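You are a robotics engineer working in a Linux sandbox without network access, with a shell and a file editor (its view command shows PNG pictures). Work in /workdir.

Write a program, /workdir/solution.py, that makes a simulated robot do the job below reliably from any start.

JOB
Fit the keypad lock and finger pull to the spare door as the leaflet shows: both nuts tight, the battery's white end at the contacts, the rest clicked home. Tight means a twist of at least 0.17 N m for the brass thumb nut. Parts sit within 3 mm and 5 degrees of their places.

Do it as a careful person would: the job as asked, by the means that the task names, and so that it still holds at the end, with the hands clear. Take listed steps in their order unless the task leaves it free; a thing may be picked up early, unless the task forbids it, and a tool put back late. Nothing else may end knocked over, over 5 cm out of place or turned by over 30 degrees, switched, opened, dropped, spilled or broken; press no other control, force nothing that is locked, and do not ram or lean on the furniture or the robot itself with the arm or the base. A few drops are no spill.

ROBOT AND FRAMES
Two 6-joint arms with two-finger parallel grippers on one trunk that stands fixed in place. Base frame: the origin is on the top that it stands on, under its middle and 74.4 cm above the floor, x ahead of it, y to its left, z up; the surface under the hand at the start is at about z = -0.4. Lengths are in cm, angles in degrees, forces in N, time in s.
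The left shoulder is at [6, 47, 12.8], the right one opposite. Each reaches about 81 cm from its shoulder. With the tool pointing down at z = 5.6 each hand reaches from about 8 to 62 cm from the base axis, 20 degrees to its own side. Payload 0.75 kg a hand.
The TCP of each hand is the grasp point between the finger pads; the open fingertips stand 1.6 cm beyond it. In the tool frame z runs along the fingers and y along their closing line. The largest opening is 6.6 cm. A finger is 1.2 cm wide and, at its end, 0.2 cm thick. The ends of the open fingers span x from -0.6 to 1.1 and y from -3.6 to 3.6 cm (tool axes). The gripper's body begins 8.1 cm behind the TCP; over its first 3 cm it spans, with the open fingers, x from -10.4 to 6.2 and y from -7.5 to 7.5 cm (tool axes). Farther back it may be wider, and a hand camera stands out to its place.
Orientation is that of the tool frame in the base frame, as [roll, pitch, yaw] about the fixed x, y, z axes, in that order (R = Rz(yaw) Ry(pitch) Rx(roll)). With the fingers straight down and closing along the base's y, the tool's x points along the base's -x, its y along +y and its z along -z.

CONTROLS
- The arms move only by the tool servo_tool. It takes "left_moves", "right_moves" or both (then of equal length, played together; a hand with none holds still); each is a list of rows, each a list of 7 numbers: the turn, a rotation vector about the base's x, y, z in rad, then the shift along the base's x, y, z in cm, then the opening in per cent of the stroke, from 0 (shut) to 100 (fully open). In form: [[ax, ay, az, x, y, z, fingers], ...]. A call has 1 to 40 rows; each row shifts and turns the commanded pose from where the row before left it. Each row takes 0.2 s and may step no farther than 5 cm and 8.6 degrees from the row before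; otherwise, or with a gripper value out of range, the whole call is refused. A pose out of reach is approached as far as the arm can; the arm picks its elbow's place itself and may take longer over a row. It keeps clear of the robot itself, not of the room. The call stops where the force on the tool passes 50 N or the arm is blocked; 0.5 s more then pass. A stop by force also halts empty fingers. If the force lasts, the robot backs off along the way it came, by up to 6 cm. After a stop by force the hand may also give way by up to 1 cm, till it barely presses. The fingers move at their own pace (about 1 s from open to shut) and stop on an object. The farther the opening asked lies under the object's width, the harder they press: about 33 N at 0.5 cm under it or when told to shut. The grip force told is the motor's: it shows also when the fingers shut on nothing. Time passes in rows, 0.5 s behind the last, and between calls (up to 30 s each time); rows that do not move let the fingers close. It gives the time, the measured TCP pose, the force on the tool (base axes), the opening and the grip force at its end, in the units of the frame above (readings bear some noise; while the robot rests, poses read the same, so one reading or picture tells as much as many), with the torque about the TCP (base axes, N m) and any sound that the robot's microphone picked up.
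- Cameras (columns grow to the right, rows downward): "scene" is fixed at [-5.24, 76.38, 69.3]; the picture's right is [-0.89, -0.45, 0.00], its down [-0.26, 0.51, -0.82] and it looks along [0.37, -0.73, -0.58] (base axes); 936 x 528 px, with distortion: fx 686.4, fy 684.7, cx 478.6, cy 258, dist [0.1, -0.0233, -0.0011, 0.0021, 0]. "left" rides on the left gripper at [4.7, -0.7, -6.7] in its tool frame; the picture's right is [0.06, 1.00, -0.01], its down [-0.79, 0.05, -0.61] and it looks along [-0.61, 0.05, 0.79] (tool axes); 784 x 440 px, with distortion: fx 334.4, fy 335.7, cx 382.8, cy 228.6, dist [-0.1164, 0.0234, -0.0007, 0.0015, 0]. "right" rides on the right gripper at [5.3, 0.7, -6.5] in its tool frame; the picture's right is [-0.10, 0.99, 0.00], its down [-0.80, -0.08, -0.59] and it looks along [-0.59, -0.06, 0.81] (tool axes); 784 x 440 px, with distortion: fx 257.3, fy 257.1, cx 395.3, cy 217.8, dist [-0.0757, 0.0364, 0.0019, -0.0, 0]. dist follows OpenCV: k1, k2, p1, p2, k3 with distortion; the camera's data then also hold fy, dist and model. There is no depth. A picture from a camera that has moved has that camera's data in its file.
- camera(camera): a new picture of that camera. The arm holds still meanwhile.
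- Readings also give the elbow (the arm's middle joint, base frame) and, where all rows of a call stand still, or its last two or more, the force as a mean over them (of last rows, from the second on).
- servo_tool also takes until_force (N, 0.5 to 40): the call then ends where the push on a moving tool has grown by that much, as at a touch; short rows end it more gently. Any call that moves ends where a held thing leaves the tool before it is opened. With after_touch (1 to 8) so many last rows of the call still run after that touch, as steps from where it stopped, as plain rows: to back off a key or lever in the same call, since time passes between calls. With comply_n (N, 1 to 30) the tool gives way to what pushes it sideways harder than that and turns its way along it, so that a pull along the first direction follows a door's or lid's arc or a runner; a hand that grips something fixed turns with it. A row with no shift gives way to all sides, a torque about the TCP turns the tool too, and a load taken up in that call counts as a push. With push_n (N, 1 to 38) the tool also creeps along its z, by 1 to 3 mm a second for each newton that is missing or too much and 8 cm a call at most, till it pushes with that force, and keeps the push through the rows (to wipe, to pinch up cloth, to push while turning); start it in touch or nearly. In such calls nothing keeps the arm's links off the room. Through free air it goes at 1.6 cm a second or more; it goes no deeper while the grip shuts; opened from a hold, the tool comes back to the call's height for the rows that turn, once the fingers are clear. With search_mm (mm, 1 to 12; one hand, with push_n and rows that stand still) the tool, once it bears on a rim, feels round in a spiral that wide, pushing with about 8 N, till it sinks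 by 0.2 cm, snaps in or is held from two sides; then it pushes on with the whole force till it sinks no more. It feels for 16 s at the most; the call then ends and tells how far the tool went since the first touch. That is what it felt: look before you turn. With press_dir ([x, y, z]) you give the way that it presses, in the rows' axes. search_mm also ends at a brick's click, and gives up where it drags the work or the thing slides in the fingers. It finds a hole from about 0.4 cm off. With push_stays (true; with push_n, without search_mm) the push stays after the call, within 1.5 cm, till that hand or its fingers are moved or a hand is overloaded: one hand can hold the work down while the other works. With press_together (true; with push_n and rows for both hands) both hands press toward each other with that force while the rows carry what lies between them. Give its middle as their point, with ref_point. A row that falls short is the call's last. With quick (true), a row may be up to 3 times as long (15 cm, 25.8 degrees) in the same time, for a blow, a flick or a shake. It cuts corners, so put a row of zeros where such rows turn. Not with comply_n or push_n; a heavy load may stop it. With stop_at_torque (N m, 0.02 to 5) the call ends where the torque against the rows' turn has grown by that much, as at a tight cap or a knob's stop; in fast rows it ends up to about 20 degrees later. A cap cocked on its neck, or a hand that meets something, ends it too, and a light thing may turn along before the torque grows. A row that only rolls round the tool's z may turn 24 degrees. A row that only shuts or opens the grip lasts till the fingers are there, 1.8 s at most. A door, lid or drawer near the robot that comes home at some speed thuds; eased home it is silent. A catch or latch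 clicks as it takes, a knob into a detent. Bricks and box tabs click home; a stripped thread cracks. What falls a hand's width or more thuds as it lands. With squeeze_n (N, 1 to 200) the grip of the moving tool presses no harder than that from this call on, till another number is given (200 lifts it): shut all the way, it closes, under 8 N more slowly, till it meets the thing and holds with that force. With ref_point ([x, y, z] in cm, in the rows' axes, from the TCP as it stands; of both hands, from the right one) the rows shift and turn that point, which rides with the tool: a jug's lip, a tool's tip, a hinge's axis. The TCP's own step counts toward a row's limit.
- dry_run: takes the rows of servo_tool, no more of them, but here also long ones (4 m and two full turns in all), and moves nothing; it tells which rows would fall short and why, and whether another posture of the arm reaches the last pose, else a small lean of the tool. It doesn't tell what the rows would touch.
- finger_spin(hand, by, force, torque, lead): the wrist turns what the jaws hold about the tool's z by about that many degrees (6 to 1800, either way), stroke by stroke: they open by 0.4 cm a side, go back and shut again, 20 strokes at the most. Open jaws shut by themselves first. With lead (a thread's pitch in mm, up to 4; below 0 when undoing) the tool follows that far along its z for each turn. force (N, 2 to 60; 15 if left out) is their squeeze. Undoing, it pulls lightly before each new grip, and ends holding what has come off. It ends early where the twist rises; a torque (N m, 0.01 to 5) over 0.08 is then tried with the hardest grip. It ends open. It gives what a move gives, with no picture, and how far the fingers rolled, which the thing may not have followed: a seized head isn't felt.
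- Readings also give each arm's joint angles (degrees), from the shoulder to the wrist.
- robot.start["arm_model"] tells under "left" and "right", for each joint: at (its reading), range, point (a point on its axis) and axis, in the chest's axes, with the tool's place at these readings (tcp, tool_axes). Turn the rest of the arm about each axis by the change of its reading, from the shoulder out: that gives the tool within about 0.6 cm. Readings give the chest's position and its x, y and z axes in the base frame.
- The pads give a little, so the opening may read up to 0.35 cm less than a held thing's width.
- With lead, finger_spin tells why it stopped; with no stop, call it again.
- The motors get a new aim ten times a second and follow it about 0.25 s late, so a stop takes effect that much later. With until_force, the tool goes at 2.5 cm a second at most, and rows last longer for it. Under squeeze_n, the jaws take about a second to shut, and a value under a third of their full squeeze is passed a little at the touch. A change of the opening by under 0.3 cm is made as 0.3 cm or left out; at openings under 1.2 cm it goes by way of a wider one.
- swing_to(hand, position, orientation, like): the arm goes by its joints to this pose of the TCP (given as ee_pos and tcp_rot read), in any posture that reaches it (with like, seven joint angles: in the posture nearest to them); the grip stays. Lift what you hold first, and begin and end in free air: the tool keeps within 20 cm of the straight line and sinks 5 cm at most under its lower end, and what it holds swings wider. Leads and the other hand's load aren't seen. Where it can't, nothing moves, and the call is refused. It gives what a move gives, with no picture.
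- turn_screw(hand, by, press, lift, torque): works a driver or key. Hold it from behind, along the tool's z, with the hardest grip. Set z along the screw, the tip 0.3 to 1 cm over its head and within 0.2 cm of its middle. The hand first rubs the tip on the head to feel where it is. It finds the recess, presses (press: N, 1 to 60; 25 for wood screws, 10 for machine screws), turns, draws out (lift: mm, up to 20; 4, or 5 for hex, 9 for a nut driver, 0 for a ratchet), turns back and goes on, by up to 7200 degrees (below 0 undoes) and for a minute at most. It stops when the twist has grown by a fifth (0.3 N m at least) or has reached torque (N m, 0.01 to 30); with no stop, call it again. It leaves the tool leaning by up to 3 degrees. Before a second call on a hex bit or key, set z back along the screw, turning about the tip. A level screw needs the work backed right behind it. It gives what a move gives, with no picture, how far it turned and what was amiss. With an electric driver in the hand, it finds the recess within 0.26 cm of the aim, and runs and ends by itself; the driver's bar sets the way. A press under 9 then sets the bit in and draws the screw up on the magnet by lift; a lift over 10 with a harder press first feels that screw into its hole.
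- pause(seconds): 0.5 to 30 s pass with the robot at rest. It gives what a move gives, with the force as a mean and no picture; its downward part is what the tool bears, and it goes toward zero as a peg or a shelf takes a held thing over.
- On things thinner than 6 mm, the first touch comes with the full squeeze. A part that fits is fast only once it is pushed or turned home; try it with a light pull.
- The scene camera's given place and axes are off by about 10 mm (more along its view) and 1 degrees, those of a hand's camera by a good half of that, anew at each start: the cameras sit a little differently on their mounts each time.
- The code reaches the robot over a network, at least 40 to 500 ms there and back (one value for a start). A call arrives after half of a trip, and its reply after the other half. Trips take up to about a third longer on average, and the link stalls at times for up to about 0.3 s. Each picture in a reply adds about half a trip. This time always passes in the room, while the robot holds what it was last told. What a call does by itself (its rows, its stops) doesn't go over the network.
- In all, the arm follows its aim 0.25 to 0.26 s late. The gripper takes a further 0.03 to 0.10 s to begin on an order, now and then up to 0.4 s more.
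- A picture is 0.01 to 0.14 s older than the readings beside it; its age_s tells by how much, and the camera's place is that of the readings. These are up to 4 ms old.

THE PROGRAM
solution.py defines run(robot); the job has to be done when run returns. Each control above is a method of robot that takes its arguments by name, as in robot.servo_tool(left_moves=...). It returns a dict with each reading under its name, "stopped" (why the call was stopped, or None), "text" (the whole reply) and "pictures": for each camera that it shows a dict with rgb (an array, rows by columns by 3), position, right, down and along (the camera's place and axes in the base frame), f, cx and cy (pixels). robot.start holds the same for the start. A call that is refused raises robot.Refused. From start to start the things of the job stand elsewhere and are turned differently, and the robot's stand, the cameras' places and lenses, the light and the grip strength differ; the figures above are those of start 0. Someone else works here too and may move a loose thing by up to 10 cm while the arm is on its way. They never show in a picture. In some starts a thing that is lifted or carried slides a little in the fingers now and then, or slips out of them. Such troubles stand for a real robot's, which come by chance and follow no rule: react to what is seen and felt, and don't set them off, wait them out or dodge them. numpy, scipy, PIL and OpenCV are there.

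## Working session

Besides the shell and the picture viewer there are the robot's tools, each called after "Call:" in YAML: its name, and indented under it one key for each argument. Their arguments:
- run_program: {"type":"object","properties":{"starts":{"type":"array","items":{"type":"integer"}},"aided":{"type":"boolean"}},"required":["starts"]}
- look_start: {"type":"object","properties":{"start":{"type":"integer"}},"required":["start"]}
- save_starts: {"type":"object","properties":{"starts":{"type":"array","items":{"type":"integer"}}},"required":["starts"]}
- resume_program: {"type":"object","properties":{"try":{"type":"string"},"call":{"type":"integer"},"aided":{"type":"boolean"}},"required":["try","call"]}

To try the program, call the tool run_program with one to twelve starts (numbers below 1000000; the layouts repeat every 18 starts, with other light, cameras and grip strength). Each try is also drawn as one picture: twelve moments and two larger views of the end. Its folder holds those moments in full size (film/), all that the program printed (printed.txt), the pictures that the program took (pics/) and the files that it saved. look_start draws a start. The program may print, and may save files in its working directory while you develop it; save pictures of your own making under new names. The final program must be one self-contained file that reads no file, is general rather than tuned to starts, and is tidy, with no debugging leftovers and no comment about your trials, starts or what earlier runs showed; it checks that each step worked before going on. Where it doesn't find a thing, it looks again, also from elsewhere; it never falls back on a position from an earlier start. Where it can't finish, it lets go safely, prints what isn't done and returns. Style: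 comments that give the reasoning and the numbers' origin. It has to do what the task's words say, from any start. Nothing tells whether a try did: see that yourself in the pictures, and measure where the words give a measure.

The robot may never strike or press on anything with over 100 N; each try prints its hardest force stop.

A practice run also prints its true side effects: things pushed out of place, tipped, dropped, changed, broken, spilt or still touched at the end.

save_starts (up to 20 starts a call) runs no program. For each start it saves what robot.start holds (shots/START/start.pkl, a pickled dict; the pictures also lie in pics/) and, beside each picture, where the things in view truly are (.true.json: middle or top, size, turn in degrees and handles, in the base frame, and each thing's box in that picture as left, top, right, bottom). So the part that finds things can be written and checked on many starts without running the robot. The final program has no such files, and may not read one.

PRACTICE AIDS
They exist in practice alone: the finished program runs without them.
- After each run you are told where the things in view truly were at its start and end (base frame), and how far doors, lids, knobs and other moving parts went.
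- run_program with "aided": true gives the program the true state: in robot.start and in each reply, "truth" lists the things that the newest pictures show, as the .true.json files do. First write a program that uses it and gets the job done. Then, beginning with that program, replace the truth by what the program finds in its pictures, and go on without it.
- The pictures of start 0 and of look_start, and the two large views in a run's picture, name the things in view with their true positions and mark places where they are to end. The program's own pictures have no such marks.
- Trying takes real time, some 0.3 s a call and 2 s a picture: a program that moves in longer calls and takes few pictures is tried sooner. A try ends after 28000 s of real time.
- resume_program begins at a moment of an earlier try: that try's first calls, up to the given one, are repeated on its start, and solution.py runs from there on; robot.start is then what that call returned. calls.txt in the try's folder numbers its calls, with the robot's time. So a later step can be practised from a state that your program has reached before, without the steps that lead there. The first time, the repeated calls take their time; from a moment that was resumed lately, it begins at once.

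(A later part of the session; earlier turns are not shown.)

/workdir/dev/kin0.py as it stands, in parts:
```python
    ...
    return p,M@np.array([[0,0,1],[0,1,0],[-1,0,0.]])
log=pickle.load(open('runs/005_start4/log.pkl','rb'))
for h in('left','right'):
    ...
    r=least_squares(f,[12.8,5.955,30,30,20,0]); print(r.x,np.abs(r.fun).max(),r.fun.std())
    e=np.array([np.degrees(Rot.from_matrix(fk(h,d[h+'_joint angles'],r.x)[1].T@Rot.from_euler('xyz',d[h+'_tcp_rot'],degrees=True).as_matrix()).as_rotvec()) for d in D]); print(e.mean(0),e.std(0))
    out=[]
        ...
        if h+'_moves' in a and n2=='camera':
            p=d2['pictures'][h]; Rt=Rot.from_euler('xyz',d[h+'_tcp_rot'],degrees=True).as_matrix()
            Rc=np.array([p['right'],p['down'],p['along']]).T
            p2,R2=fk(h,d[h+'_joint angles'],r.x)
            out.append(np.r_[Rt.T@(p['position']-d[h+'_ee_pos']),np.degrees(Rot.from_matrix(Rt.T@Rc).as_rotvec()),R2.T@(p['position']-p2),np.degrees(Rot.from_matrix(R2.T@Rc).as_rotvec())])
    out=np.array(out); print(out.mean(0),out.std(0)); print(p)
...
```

View /workdir/dev/m.jpg

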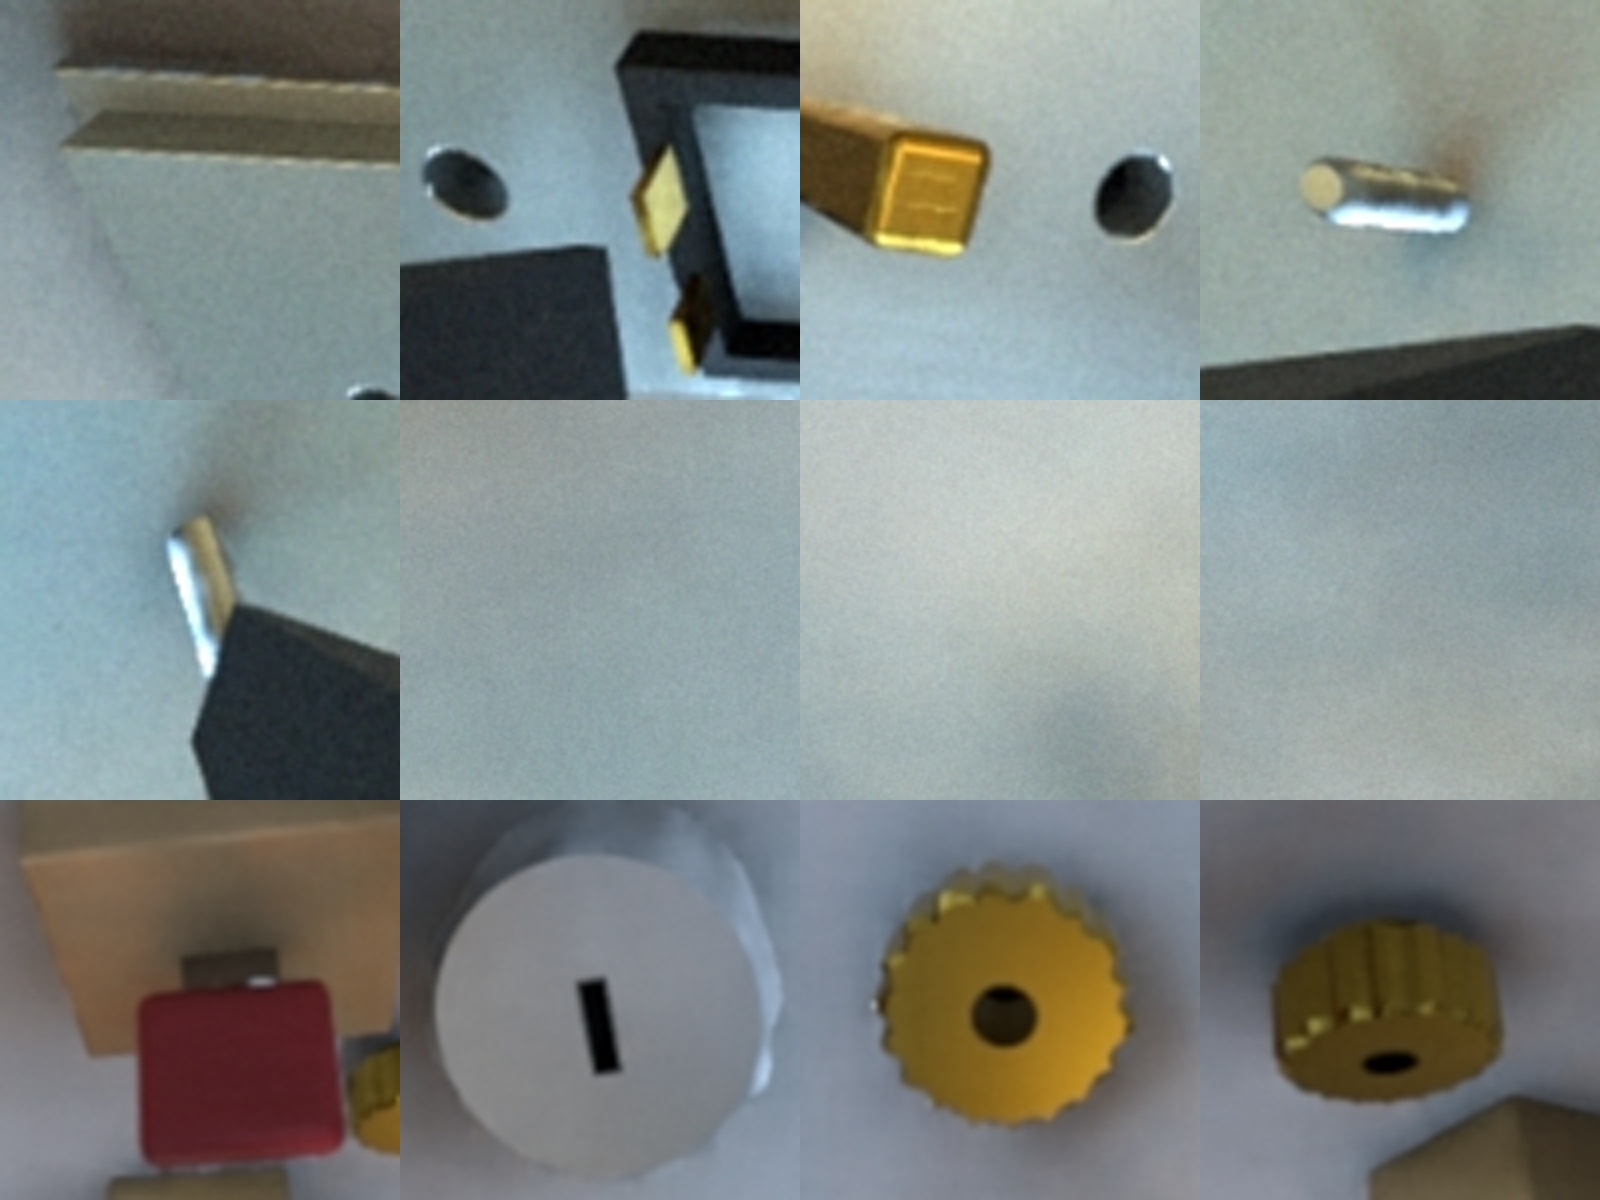

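```bash
cd /workdir; mkdir -p src; cat > src/a_geom.py <<'E'
import cv2
import numpy as np
from scipy.ndimage import gaussian_filter1d
from scipy.spatial.transform import Rotation

# ------------------------------------------------------------------------------------------
# Poses: 4 x 4 matrices in cm. A small change of pose is a twist (turn in rad, shift in cm).
# ------------------------------------------------------------------------------------------

DEG = np.pi / 180
UP = np.array([0.0, 0.0, 1.0])


def rot(vector):
    return cv2.Rodrigues(np.asarray(vector, float))[0]


def rotvec(matrix):
    return Rotation.from_matrix(matrix).as_rotvec()


def pose(rotation, position):
    out = np.eye(4)
    out[:3, :3], out[:3, 3] = rotation, position
    return out


def at(x=0.0, y=0.0, z=0.0, yaw=0.0):
    """A level pose."""
    c, s = np.cos(yaw), np.sin(yaw)
    return np.array([[c, -s, 0, x], [s, c, 0, y], [0, 0, 1, z], [0, 0, 0, 1.0]])


def inv(T):
    return pose(T[:3, :3].T, -T[:3, :3].T @ T[:3, 3])


def place(T, points):
    return np.asarray(points) @ T[:3, :3].T + T[:3, 3]


def yaw_of(T):
    return np.arctan2(T[1, 0], T[0, 0])


def wrap(angle, period=2 * np.pi):
    return (angle + period / 2) % period - period / 2


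def from_twist(twist):
    return pose(rot(twist[:3]), twist[3:6])


def to_twist(T):
    return np.r_[rotvec(T[:3, :3]), T[:3, 3]]


def adjoint(T):
    """Takes a twist given in the frame T into the frame that T is given in."""
    out = np.zeros((6, 6))
    out[:3, :3] = out[3:, 3:] = T[:3, :3]
    out[3:, :3] = np.cross(T[:3, 3], T[:3, :3].T).T
    return out


def norm(vectors):
    return np.linalg.norm(vectors, axis=-1)


def unit(vectors):
    return vectors / np.maximum(norm(vectors), 1e-9)[..., None]


# ------------------------------------------------------------------------------------------
# The arm. The lengths are those of robot.start["arm_model"], with its fixed third joint left
# out: waist, shoulder, elbow, forearm roll, wrist pitch, wrist roll.
# ------------------------------------------------------------------------------------------

SIDE = {"left": 1, "right": -1}
SHOULDER = {hand: np.array([6.0, 47.0 * side, 12.8]) for hand, side in SIDE.items()}
UPPER_ARM = np.array([5.955, 0.0, 30.0])
FOREARM, HAND = 30.0, 19.97
JOINT_LOW = np.array([-175, -104, 2, -175, -105, -175]) * DEG
JOINT_HIGH = np.array([175, 70, 178, 175, 126, 175]) * DEG
FLANGE_TO_TOOL = np.array([[0, 0, 1], [0, 1, 0], [-1, 0, 0.0]])
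DOWN = pose(np.diag([-1.0, 1, -1]), [0, 0, 0])  # fingers down, the camera looking along +x


def forward(hand, q):
    """The tool's pose, the six joint axes and a point on each axis."""
    side = SIDE[hand]
    waist = rot([0, 0, -side * q[0]])
    upper = waist @ rot([0, q[1], 0])
    fore = upper @ rot([0, q[2] - np.pi / 2, 0]) @ rot([-side * q[3], 0, 0])
    flange = fore @ rot([0, q[4], 0]) @ rot([-side * q[5], 0, 0])
    shoulder = SHOULDER[hand]
    elbow = shoulder + upper @ UPPER_ARM
    wrist = elbow + FOREARM * fore[:, 0]
    axes = np.array([-side * UP, waist[:, 1], waist[:, 1],
                     -side * fore[:, 0], fore[:, 1], -side * flange[:, 0]])
    points = np.array([shoulder, shoulder, elbow, wrist, wrist, wrist])
    return pose(flange @ FLANGE_TO_TOOL, wrist + HAND * flange[:, 0]), axes, points


def jacobian(hand, q):
    """The tool's twist, in its own frame, for a turn of each joint."""
    tool, axes, points = forward(hand, q)
    R = tool[:3, :3]
    return np.hstack([axes @ R, np.cross(axes, tool[:3, 3] - points) @ R]).T


def inverse(hand, tool):
    """Joint angles with the elbow up and the wrist bent down; None beyond the arm's length."""
    side = SIDE[hand]
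    reach = tool[:3, 3] - HAND * tool[:3, 2] - SHOULDER[hand]
    upper, span = norm(UPPER_ARM), norm(reach)
    if not 1.0 < span < upper + FOREARM:
        return None
    heading = np.arctan2(reach[1], reach[0])
    crook = np.arctan2(UPPER_ARM[0], UPPER_ARM[2])
    shoulder = (np.arctan2(norm(reach[:2]), reach[2]) - crook
                - np.arccos((upper**2 + span**2 - FOREARM**2) / (2 * upper * span)))
    elbow = np.pi + crook - np.arccos((upper**2 + FOREARM**2 - span**2) / (2 * upper * FOREARM))
    fore = rot([0, 0, heading]) @ rot([0, shoulder + elbow - np.pi / 2, 0])
    M = fore.T @ tool[:3, :3] @ FLANGE_TO_TOOL.T
    return np.array([-side * heading, shoulder, elbow, -side * np.arctan2(M[1, 0], -M[2, 0]),
                     np.arccos(np.clip(M[0, 0], -1, 1)), -side * np.arctan2(M[0, 1], M[0, 2])])


E
cat > src/b_vision.py <<'E'
# ------------------------------------------------------------------------------------------
# Shapes. Every thing is a few upright convex prisms. Its edges are rows of
# [point (3), tangent (3), outward direction (3), shade, length, stretch]: the picture is more
# of that shade inside the edge than outside, and a stretch is one straight side or one circle.
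# ------------------------------------------------------------------------------------------

DARK, LIGHT, BLUE, BRASS, RED, GREEN, ANY = range(7)
# Mixes of red, green and blue. Those of the colours are nought on greys, so shadows drop out.
SHADES = np.array([[-1 / 3] * 3, [1 / 3] * 3, [-1, 0, 1], [0.5, 0.5, -1], [1, -1, 0],
                   [-0.8, 1, -0.2], [0, 0, 0]], np.float32)


def rect(length, width, x=0.0, y=0.0):
    return np.array([[1, -1], [1, 1], [-1, 1], [-1, -1]]) * [length / 2, width / 2] + [x, y]


def disc(diameter, x=0.0, y=0.0, sides=24):
    """A polygon whose sides touch the circle."""
    angles = (np.arange(sides) + 0.5) * 2 * np.pi / sides
    return np.c_[np.cos(angles), np.sin(angles)] * diameter / 2 / np.cos(np.pi / sides) + [x, y]


def walls(polygon):
    """The sides of an anticlockwise polygon and their outward normals."""
    sides = np.roll(polygon, -1, axis=0) - polygon
    return sides, unit(sides[:, ::-1] * [1, -1])


def line(start, end, outward, shade, step=0.3):
    start, end = np.asarray(start, float), np.asarray(end, float)
    length = norm(end - start)
    count = max(1, int(length / step + 0.437))
    rows = np.empty((count, 12))
    rows[:, :3] = start + np.outer((np.arange(count) + 1) / (count + 1), end - start)
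    rows[:, 3:] = *((end - start) / length), *outward, shade, length / (count + 1), 0
    rows[0, 11] = 1
    return rows


def rim(polygon, height, shade, step=0.3, keep=None):
    """The edges round a polygon; each side may lie at a height of its own."""
    sides, normals = walls(polygon)
    heights = np.broadcast_to(height, len(polygon))
    keep = np.ones(len(polygon), bool) if keep is None else np.asarray(keep, bool)
    if len(polygon) > 8:
        zeros = np.zeros(len(polygon))
        rows = np.c_[polygon + sides / 2, heights, unit(sides), zeros, normals, zeros,
                     zeros + shade, norm(sides), zeros][keep]
        rows[::6, 11] = 1
        return rows
    return np.vstack([np.empty((0, 12))] + [
        line([*corner, z], [*(corner + side), z], [*normal, 0], shade, step)
        for corner, side, normal, z, kept in zip(polygon, sides, normals, heights, keep) if kept])


def facing(polygon, eye):
    return ((eye[:2] - polygon) * walls(polygon)[1]).sum(1) > 0


def silhouette(polygon, low, high, eye, shade, step=0.3, foot=True):
    """The outline of a prism seen from above and aside."""
    front = facing(polygon, eye)
    normals = walls(polygon)[1]
    rows = [rim(polygon, np.where(front, low, high), shade, step, foot | ~front)]
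    for i in np.flatnonzero(front != np.roll(front, 1)):
        outward = [*(normals[i] + normals[i - 1]), 0]
        rows.append(line([*polygon[i], low], [*polygon[i], high], outward, shade, step))
    return np.vstack(rows)


def floor_seen(polygon, low, high, eye, shade):
    """The outline of what shows of a pit's floor: near walls by their top, far ones by the foot."""
    near = facing(polygon, eye)
    rows = rim(polygon, np.where(near, high, low), shade)
    rays = rows[:, :3] - eye
    normals = walls(polygon)[1]
    keep = np.ones(len(rows), bool)
    for z in (low, high):
        hits = eye[:2] + rays[:, :2] * ((z - eye[2]) / rays[:, 2:])
        keep &= (hits @ normals.T - (polygon * normals).sum(1)).max(1) < 0.01
    return rows[keep]


def hidden(points, eye, solids, margin=-0.03):
    """Which points lie behind one of the prisms (polygon, low, high), grown by the margin."""
    out = np.zeros(len(points), bool)
    for polygon, low, high in solids:
        normals = walls(polygon)[1]
        faces = np.vstack([np.c_[normals, np.zeros(len(normals))], UP, -UP])
        room = np.r_[(polygon * normals).sum(1), high, -low] + margin - faces @ eye
        rate = (points - eye) @ faces.T + 1e-12
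        crossing = room / rate
        enter = np.where(rate < 0, crossing, 0).max(1)
        leave = np.where(rate > 0, crossing, 1).min(1)
        out |= np.maximum(enter, 0) < np.minimum(leave, 1)
    return out


E
cat > dev/meas.py <<'E'
exec(open('/workdir/src/a_geom.py').read()); exec(open('/workdir/src/b_vision.py').read())
import pickle,glob
np.set_printoptions(precision=3,suppress=True,linewidth=190)
class V:
    def __init__(s,rgb,p,d,h,name):
        s.rgb=rgb; s.h=h; s.name=name; s.p=p
        s.tool=pose(Rotation.from_euler('xyz',d[h+'_tcp_rot'],degrees=True).as_matrix(),d[h+'_ee_pos'])
        U,_,W=np.linalg.svd(np.array([p['right'],p['down'],p['along']]).T)
        s.cam=pose(U@W,p['position']); s.q=inverse(h,s.tool); s.w=d[h+'_gripper_width']; s.d=d
        im=rgb.astype(np.float32); m=np.median(im[:200].reshape(-1,3),0); s.im=im/m
    def proj(s,P):
        x,y=P[...,0]/np.maximum(P[...,2],.1),P[...,1]/np.maximum(P[...,2],.1); k1,k2,p1,p2,k3=s.p['dist']; r=np.minimum(x*x+y*y,5); g=1+r*(k1+r*(k2+r*k3))
        return np.stack([(x*g+2*p1*x*y+p2*(r+2*x*x))*s.p['f']+s.p['cx'],(y*g+p1*(r+2*y*y)+2*p2*x*y)*s.p['fy']+s.p['cy']],-1)
    def geo(s,T,E):
        P=place(T,E[:,:3]); uv=s.proj(P); t=(s.proj(P+.01*E[:,3:6]@T[:3,:3].T)-uv)/.01; o=s.proj(P+.01*E[:,6:9]@T[:3,:3].T)-uv
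        n=unit(t[:,::-1]*[1,-1]); n*=np.sign((n*o).sum(1))[:,None]
        return uv,n,t*E[:,10:11]
    def inside(s,uv): return (uv[:,0]>4)&(uv[:,0]<779)&(uv[:,1]>4)&(uv[:,1]<435)
    def measure(s,uv,n,t,shade,R):
        d=np.arange(-R-2,R+2.01,.5)
        pts=(uv[:,None,None]+n[:,None,None]*d[None,:,None,None]+t[:,None,None]*np.linspace(-.4,.4,5)[None,None,:,None]).astype(np.float32)
        pr=cv2.remap(s.im,pts.reshape(len(uv),-1,2),None,cv2.INTER_CUBIC,borderMode=cv2.BORDER_REPLICATE).reshape(len(uv),len(d),5,3).mean(2)
        g=-gaussian_filter1d(pr,1.5,axis=1,order=1,mode='nearest')*2
        sc=np.where((shade==ANY)[:,None],norm(g)/1.7,np.einsum('ndc,nc->nd',g,SHADES[shade]))
        pk=(sc>=np.roll(sc,1,1))&(sc>=np.roll(sc,-1,1))&(abs(d)<=R)
        i=np.clip(np.argmax(pk*sc/(1+(d/R)**2),1),1,len(d)-2); k=np.arange(len(uv))
        a,b,c=sc[k,i-1],sc[k,i],sc[k,i+1]
        return d[i]+.25*(a-c)/np.minimum(a-2*b+c,-1e-9),b*pk[k,i]
    def finger_free(s,uv):
        m=np.zeros((440,784),np.uint8); M=inv(s.cam)@s.tool
        for sg in(1,-1):
            pts=np.array([[x,sg*(s.w/2+y),z] for x,y,z in [(-1.3,-.6,1.8),(1.2,-.6,1.8),(-1.3,.8,1.8),(1.2,.8,1.8),(2.4,-.6,-4),(-2.6,-.6,-4),(2.4,4,-4),(-2.6,4,-4),(-3.5,4,-8),(-3.5,-.6,-8)]])
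            pts=np.array([a+(b-a)*u for a in pts for b in pts for u in(0,.25,.5)]); pc=place(M,pts); pc=pc[pc[:,2]>.5]
            cv2.fillConvexPoly(m,cv2.convexHull(s.proj(pc).astype(np.int32)),1)
        u=np.clip(uv.astype(int),0,[783,439]); return m[u[:,1],u[:,0]]==0
    def coarse(s,T,E,R=45):
        uv,n,t=s.geo(T,E); ok=s.inside(uv)&s.finger_free(uv)&(E[:,9]!=ANY)
        b=cv2.GaussianBlur(s.im,(0,0),2.0); gx=cv2.copyMakeBorder(cv2.Sobel(b,-1,1,0)/8,R,R,R,R,0); gy=cv2.copyMakeBorder(cv2.Sobel(b,-1,0,1)/8,R,R,R,R,0)
        S=np.zeros((2*R+1,2*R+1))
        for (u,v),nn,sh in zip(uv[ok].round().astype(int),n[ok],E[ok,9].astype(int)):
            X=gx[v:v+2*R+1,u:u+2*R+1]@SHADES[sh];Y=gy[v:v+2*R+1,u:u+2*R+1]@SHADES[sh]
            S-=(X*nn[0]+Y*nn[1])/(np.hypot(X,Y)+.03)
        j,i=np.unravel_index(S.argmax(),S.shape)
        if ok.sum()<8: return T,0
        c=place(T,E[ok,:3]).mean(0); w=np.zeros(3); tg=s.proj(c)+[i-R,j-R]; c2=c.copy()
        for _ in range(8): c2[:2]+=(tg-s.proj(c2))/s.p['f']*c[2]
        return pose(rot(np.cross(unit(c),unit(c2))),[0,0,0])@T,S.max()/ok.sum()
def load(run):
    log=pickle.load(open(run+'/log.pkl','rb')); fs=sorted(glob.glob(run+'/pics/*.png'))[3:]; out=[]; last=log[0][2]; k=0
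    for n,a,d,c in log:
        if 't' in d: last=d
        if n=='camera':
            h=a['camera']; f=fs[k]; k+=1; assert h in f
            if h=='scene': continue
            v=V(cv2.imread(f)[:,:,::-1],d['pictures'][h],last,h,f.split('/')[-1][:-4]); v.cmd=pose(c[h][1],c[h][0]); v.truth={}
            for t in d.get('truth',[]): v.truth.setdefault(t['name'].split()[-1],[]).append(at(*t['centre'][:2],t['foot_top_z'][0],(t['yaw']+90)*DEG))
            out.append(v)
    return out
def bundle(views,Ts,model,dims,free,prior=None,Rs=(8,6,4,3,2,2,1.5,1.5),sig=(.05,1.0),thr=.015):
    dims=dict(dims); T0=[T.copy() for T in Ts]; Ts=list(Ts); nf=len(free); d0=dict(dims)
    for R in Rs:
        N=nf+6*len(views); H=np.zeros((N,N)); b=np.zeros(N); info=[]
        for k,v in enumerate(views):
            T=Ts[k]; eye=inv(T)[:3,3]; E=model(dims,eye,v); uv,n,t=v.geo(T,E)
            ok=v.inside(uv)&(v.finger_free(uv)|(prior=='finger'))
            r,st=v.measure(uv,n,t,E[:,9].astype(int),R); ok&=st>thr; r=np.where(ok,r,0)
            w=ok/(1+(r/(R/4))**2)*np.minimum(1,st/(3*thr)); J=np.zeros((len(E),N))
            for j,f in enumerate(free):
                E2=model({**dims,f:dims[f]+1e-6},eye,v)
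                if len(E2)==len(E): J[:,j]=((v.proj(place(T,E2[:,:3]))-uv)*n).sum(1)/1e-6
            for j in range(6): J[:,nf+6*k+j]=((v.proj(place(T@from_twist(np.eye(6)[j]*1e-5),E[:,:3]))-uv)*n).sum(1)/1e-5
            H+=J.T@(J*w[:,None]); b+=J.T@(w*r); sl=slice(nf+6*k,nf+6*k+6); Hk=(J.T@(J*w[:,None]))[sl,sl]
            W=np.diag([1/sig[0]**2]*3+[1/sig[1]**2]*3); H[sl,sl]+=W; b[sl]+=W@to_twist(inv(T)@T0[k])
            info.append((uv,n,r,ok,Hk))
        for j,f in enumerate(free): H[j,j]+=1; b[j]+=d0[f]-dims[f]
        x=np.linalg.solve(H,b)
        for j,f in enumerate(free): dims[f]+=x[j]
        Ts=[T@from_twist(x[nf+6*k:nf+6*k+6]) for k,T in enumerate(Ts)]
    sd=np.sqrt(np.diag(np.linalg.inv(H)))
    if free: print(' '.join(f'{f}={dims[f]:.3f}({sd[j]:.3f})' for j,f in enumerate(free)))
    print('med|r|',np.array([np.median(abs(i[2][i[3]])) if i[3].any() else 9 for i in info]).round(2))
    return dims,Ts,info
def show(views,info,cols=4,size=400,out='dev/m.jpg'):
    L=[]
    for v,(uv,n,r,ok,_) in zip(views,info):
        u=uv[v.inside(uv)] if v.inside(uv).any() else np.array([[0,0],[783,439]]); c=(u.min(0)+u.max(0))/2; s=size/((u.max(0)-u.min(0)).max()+20)
        im=cv2.warpAffine(v.rgb[:,:,::-1].copy(),np.array([[s,0,size/2-s*c[0]],[0,s,size/2-s*c[1]]]),(size,size),flags=cv2.INTER_CUBIC)
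        for p,o,rr in zip(uv,ok,r): cv2.circle(im,tuple(np.clip(((p-c)*s+size/2).round(),-1e4,1e4).astype(int).tolist()),1,(0,255,0) if o and abs(rr)<.7 else (0,0,255) if o else (255,0,255),-1)
        cv2.putText(im,v.name,(2,12),0,.4,(0,255,255)); L.append(im)
    while len(L)%cols: L.append(L[0]*0)
    cv2.imwrite(out,np.vstack([np.hstack(L[i:i+cols]) for i in range(0,len(L),cols)]))
def m_plate(d,eye,v):
    fo=rect(d['fl'],d['fw'],d['fx']); fi=rect(d['il'],d['iw'],d['fx']); sp=rect(d['sw'],d['sw'],d['sx'])
    con=(rect(.3,2.1,d['fx']+d['il']/2+.1),d['t'],d['ft']+.8)
    E=np.vstack([silhouette(fo,d['t'],d['ft'],eye,DARK),floor_seen(fi,d['t'],d['ft'],eye,LIGHT),rim(disc(d['hd'],d['h1']),d['t'],DARK),rim(disc(d['hd'],d['h2']),d['t'],DARK),silhouette(sp,d['t'],d['st'],eye,BRASS),rim(rect(d['L'],d['W']),d['t'],ANY,.6),silhouette(rect(17.4,5.6),0,d['f'],eye,ANY,.6)])
    return E[~hidden(E[:,:3],eye,[con,(sp,d['t'],d['st']),(rect(d['L'],d['W']),0,d['t'])])]
D_plate=dict(fl=5.7,fw=3.5,fx=1.7,il=5.0,iw=2.8,t=.7,ft=1.3,sw=.8,sx=-3.9,st=4.4,hd=.75,h1=6.8,h2=-6.8,L=16.8,W=5.0,f=.2)
def m_cover(d,eye,v):
    return np.vstack([rim(rect(d['kl'],d['kw'],d['k0']+i*d['px'],j*d['py']),d['kz'],LIGHT,.5) for i in range(4) for j in(-1,0,1)]+[rim(disc(d['hd'],d['hx']),d['H'],DARK),silhouette(rect(d['L'],d['W']),0,d['H'],eye,DARK,.5)])
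D_cover=dict(kl=1.2,kw=1.2,k0=1.2,px=1.8,py=1.55,kz=3.1,H=3.05,hd=1.3,hx=-3.8,L=17.4,W=5.6)
def errs(views,Ts,objs):
    for v,T,O in zip(views,Ts,objs):
        true=O@inv(T); e=to_twist(inv(v.tool)@true@inv(v.cam)@v.tool); R=v.tool[:3,:3]
        print(v.name,'q',(v.q/DEG).round(0),'rot(w)',(R@e[:3]/DEG).round(1),'pos(w)',(R@e[3:]).round(2),'dq',(np.linalg.solve(jacobian(v.h,v.q),e)/DEG).round(1))
E
cat > dev/t1.py <<'E'
exec(open('dev/meas.py').read())
A=load('runs/005_start4')
print(max(abs(v.q/DEG-np.array(v.d[v.h+'_joint angles'])[[0,1,3,4,5,6]]).max() for v in A))
I=[];VV=[]
for name,vs,m,D,free in [('cover',A[8:14],m_cover,D_cover,'kl kw k0 px py kz H hd hx W'),('plate',A[:8],m_plate,D_plate,' '.join(D_plate))]:
    Ts=[]
    for v in vs:
        c=[]
        for dy in(-4,-2,0,2,4):
            T=inv(v.cam)@v.truth[name][0]@at(yaw=dy*DEG); c.append(v.coarse(T,m(D,inv(T)[:3,3],v)))
        Ts.append(max(c,key=lambda a:a[1])[0])
    d,Ts,info=bundle(vs,Ts,m,D,[],Rs=(12,10,8))
    d,Ts,info=bundle(vs,Ts,m,D,free.split(),Rs=(8,8,6,6,4,3,2,2,1.5,1.5))
    errs(vs,Ts,[v.truth[name][0] for v in vs]); I+=info;VV+=vs
show(VV[::2],I[::2])
E
python3 dev/t1.py
```

```text
0.5625897251026117
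med|r| [0.45 1.07 0.92 0.59 1.02 1.02]
kl=1.425(0.007) kw=1.224(0.005) k0=1.273(0.020) px=1.862(0.005) py=1.561(0.005) kz=3.045(0.023) H=2.900(0.026) hd=1.380(0.012) hx=-3.466(0.019) W=5.533(0.009)
med|r| [0.08 0.08 0.11 0.21 0.12 0.07]
028_left q [  5.  -9. 127. -14.  74. -49.] rot(w) [ 0.4 -1.  -1.3] pos(w) [ 0.7  -0.19 -0.64] dq [ 0.8  1.2  0.1 -0.8 -2.2  0.4]
030_left q [ -1.  -0. 124.  -4.  74. -14.] rot(w) [ 0.9 -1.4 -1.2] pos(w) [ 0.7   0.3  -0.77] dq [ 0.2  1.1  0.2 -1.2 -2.7 -0.2]
033_left q [-11.   4. 119.   6.  75.  16.] rot(w) [ 0.9 -0.9 -0.9] pos(w) [ 0.33  0.86 -0.82] dq [-0.8  1.   0.2 -1.2 -2.2 -1.4]
035_left q [  9. -25. 150. -16.  42.  49.] rot(w) [ 0.3 -1.1 -1.6] pos(w) [0.64 0.58 0.01] dq [-2.2  0.4 -0.   0.1 -2.1 -3.5]
038_left q [-16.  -6. 131.  16.  66.  51.] rot(w) [ 1.7 -1.7 -0.8] pos(w) [ 0.55 -0.63 -0.89] dq [ 2.5  0.3  1.2 -0.4 -4.1  1.1]
040_left q [-18. -14. 139.  21.  53.  90.] rot(w) [ 1.4 -1.  -0.7] pos(w) [ 0.17 -0.91 -0.78] dq [ 3.1 -0.   1.7 -0.5 -3.7  1.7]
med|r| [0.84 0.88 1.81 1.55 2.51 1.58 0.92 1.02]
fl=5.576(0.018) fw=3.364(0.012) fx=1.826(0.019) il=4.977(0.018) iw=2.766(0.010) t=0.776(0.028) ft=1.342(0.031) sw=0.692(0.008) sx=-3.420(0.023) st=4.125(0.048) hd=0.749(0.008) h1=6.632(0.024) h2=-6.611(0.023) L=16.807(0.051) W=5.037(0.016) f=-0.233(0.067)
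med|r| [0.18 0.21 0.1  0.15 0.11 0.15 0.17 0.21]
005_left q [103. -33. 143.  -1.  69.  85.] rot(w) [-1.5 -1.2 -1.2] pos(w) [ 0.61 -0.52 -0.67] dq [-0.6  0.5  1.1 -1.7 -2.8 -1.2]
007_left q [101. -28. 149.  -1.  59.  82.] rot(w) [-2.3 -0.7 -1.5] pos(w) [ 0.68 -0.38 -0.66] dq [-1.2 -0.3  1.7 -1.3 -3.5 -1.9]
010_left q [ 99. -29. 149.   0.  61.  35.] rot(w) [-1.2 -0.8 -1.4] pos(w) [ 0.47 -1.07 -0.66] dq [-1.   2.3 -0.  -1.2 -3.4 -1.8]
012_left q [100. -22. 144.   1.  59.  -9.] rot(w) [-1.5 -0.9 -1.4] pos(w) [-0.19 -1.28 -0.68] dq [ 1.1  2.7 -0.6 -1.3 -3.4  0.3]
014_left q [ 98. -31. 153.   1.  59. -11.] rot(w) [-1.5 -0.9 -1.5] pos(w) [-0.1  -1.27 -0.69] dq [ 1.1  3.1 -0.3 -1.2 -4.2  0.2]
017_left q [ 90. -47. 163.   8.  48. -24.] rot(w) [-1.5 -1.1 -1.2] pos(w) [-0.09 -1.29 -0.38] dq [ 2.1  3.8 -0.3 -1.1 -5.1  0.7]
019_left q [111. -19. 141. -11.  72. -37.] rot(w) [-1.7 -0.7 -1.5] pos(w) [-0.69 -1.06 -0.95] dq [ 2.2  2.6 -0.1 -1.3 -3.5  2. ]
022_left q [118. -27. 147. -18.  65. -71.] rot(w) [-1.7 -0.3 -1.8] pos(w) [-1.07 -0.62 -0.89] dq [ 3.4  2.3  0.6 -1.6 -3.4  3.6]
```

View /workdir/dev/m.jpg

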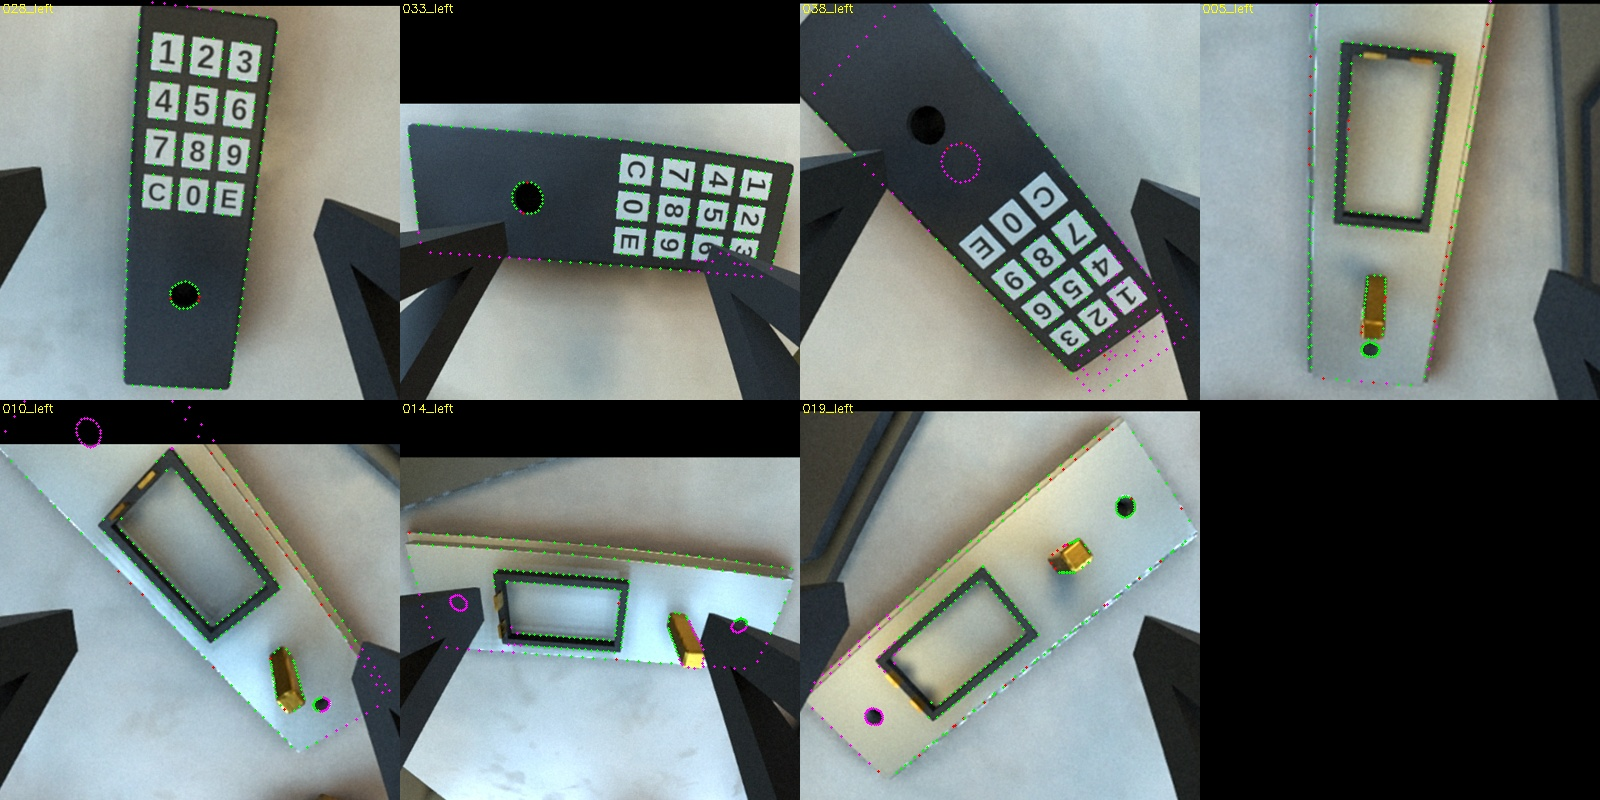

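```bash
cd /workdir
python3 - <<'E'
s=open('dev/meas.py').read()
s=s.replace("sig=(.05,1.0),thr=.015):","sig=(.05,1.0),thr=.015,grp=None):\n    grp=list(range(len(views))) if grp is None else grp")
s=s.replace("N=nf+6*len(views)","N=nf+6*len(Ts)").replace("for k,v in enumerate(views):\n            T=Ts[k]","for k,v in zip(grp,views):\n            T=Ts[k]")
s=s.replace("W=np.diag([1/sig[0]**2]*3+[1/sig[1]**2]*3);","W=np.diag([1/sig[0]**2]*3+[1/sig[1]**2]*3)/grp.count(k);")
open('dev/meas.py','w').write(s)
E
cat > dev/t2.py <<'E'
exec(open('dev/meas.py').read())
vs=[];grp=[];Ts=[]
for s in(0,1,2,6,9,15):
    A=load(f'runs/007_start{s}')
    for h in SIDE:
        for w in(6.6,3.3):
            v=[v for v in A if v.h==h and abs(v.w-w)<.5][0]; vs.append(v); grp.append(len(Ts))
        Ts.append(inv(v.cam)@v.tool)
import os
for s in os.listdir('shots'):
    if int(s) in(0,1,2,6,9,15): continue
    d=pickle.load(open(f'shots/{s}/start.pkl','rb'))
    for h in SIDE:
        v=V(d['pictures'][h]['rgb'],d['pictures'][h],d,h,s+h); vs.append(v); grp.append(len(Ts)); Ts.append(inv(v.cam)@v.tool)
def m(d,eye,v):
    o=[]
    for s in(1,-1):
        f=lambda x,y,z:[x,s*(v.w/2+y),z]
        o+=[line(f(d['xa'],d['y0'],d['za']),f(d['xb'],d['y1'],d['zb']),[0,-s,1],DARK,.12),line(f(d['xa'],d['y0'],d['za']),f(d['xc'],d['yc'],-2.5),[-1,-s,0],DARK,.2),line(f(d['xb'],d['yb'],d['zb']),f(d['xd'],d['yd'],-1.0),[1,0,0],DARK,.2)]
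    return np.vstack(o)
D=dict(xa=-.55,xb=.65,y0=0,y1=0,za=1.6,zb=1.6,xc=-1.3,yc=.1,yb=.2,xd=1.5,yd=1.2)
T2=[]
for k,T in enumerate(Ts):
    v=vs[grp.index(k)]; v.finger_free=lambda uv:np.ones(len(uv),bool)
d,T2,info=bundle(vs,Ts,m,D,list(D),prior='finger',Rs=(40,40,30,30,20,20,12,12,8,8,4,3,2,2),sig=(.01,.35),grp=grp,thr=.04)
e=np.array([to_twist(inv(a)@b) for a,b in zip(Ts,T2)]); print((e[:,:3]/DEG).std(0),e[:,3:].std(0))
e=np.array([to_twist(a@inv(b)) for a,b in zip(Ts,T2)]); print('cam frame',(e[:,:3]/DEG).std(0),e[:,3:].std(0),abs(e[:,3:]).max(0))
show(vs[:8],info[:8])
E
python3 dev/t2.py
```

```text
xa=-0.002(0.049) xb=0.977(0.050) y0=-0.011(0.005) y1=-0.001(0.009) za=1.453(0.050) zb=1.466(0.053) xc=-1.458(0.053) yc=0.396(0.009) yb=0.172(0.031) xd=1.461(0.050) yd=1.271(0.033)
med|r| [0.08 0.09 0.06 0.08 0.09 0.09 0.07 0.06 0.08 0.09 0.05 0.13 0.06 0.14 0.06 0.09 0.07 0.12 0.06 0.14 0.85 1.29 0.07 0.09 0.06 0.09 0.06 0.07 0.09 0.05 0.06 0.07 0.06 0.07 0.08 0.04 0.06
 0.05 0.07 0.05 0.07 0.04 0.04 0.04 0.05 0.07 0.07 0.04 0.04 0.05 0.07 0.04 0.06 0.08 0.5  0.05 0.07 0.05 0.06 0.13 0.07 0.07 0.06 0.1 ]
[0.355 0.271 0.468] [0.521 0.35  0.646]
cam frame [0.276 0.331 0.483] [0.36  0.388 0.722] [1.135 0.882 2.428]
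```

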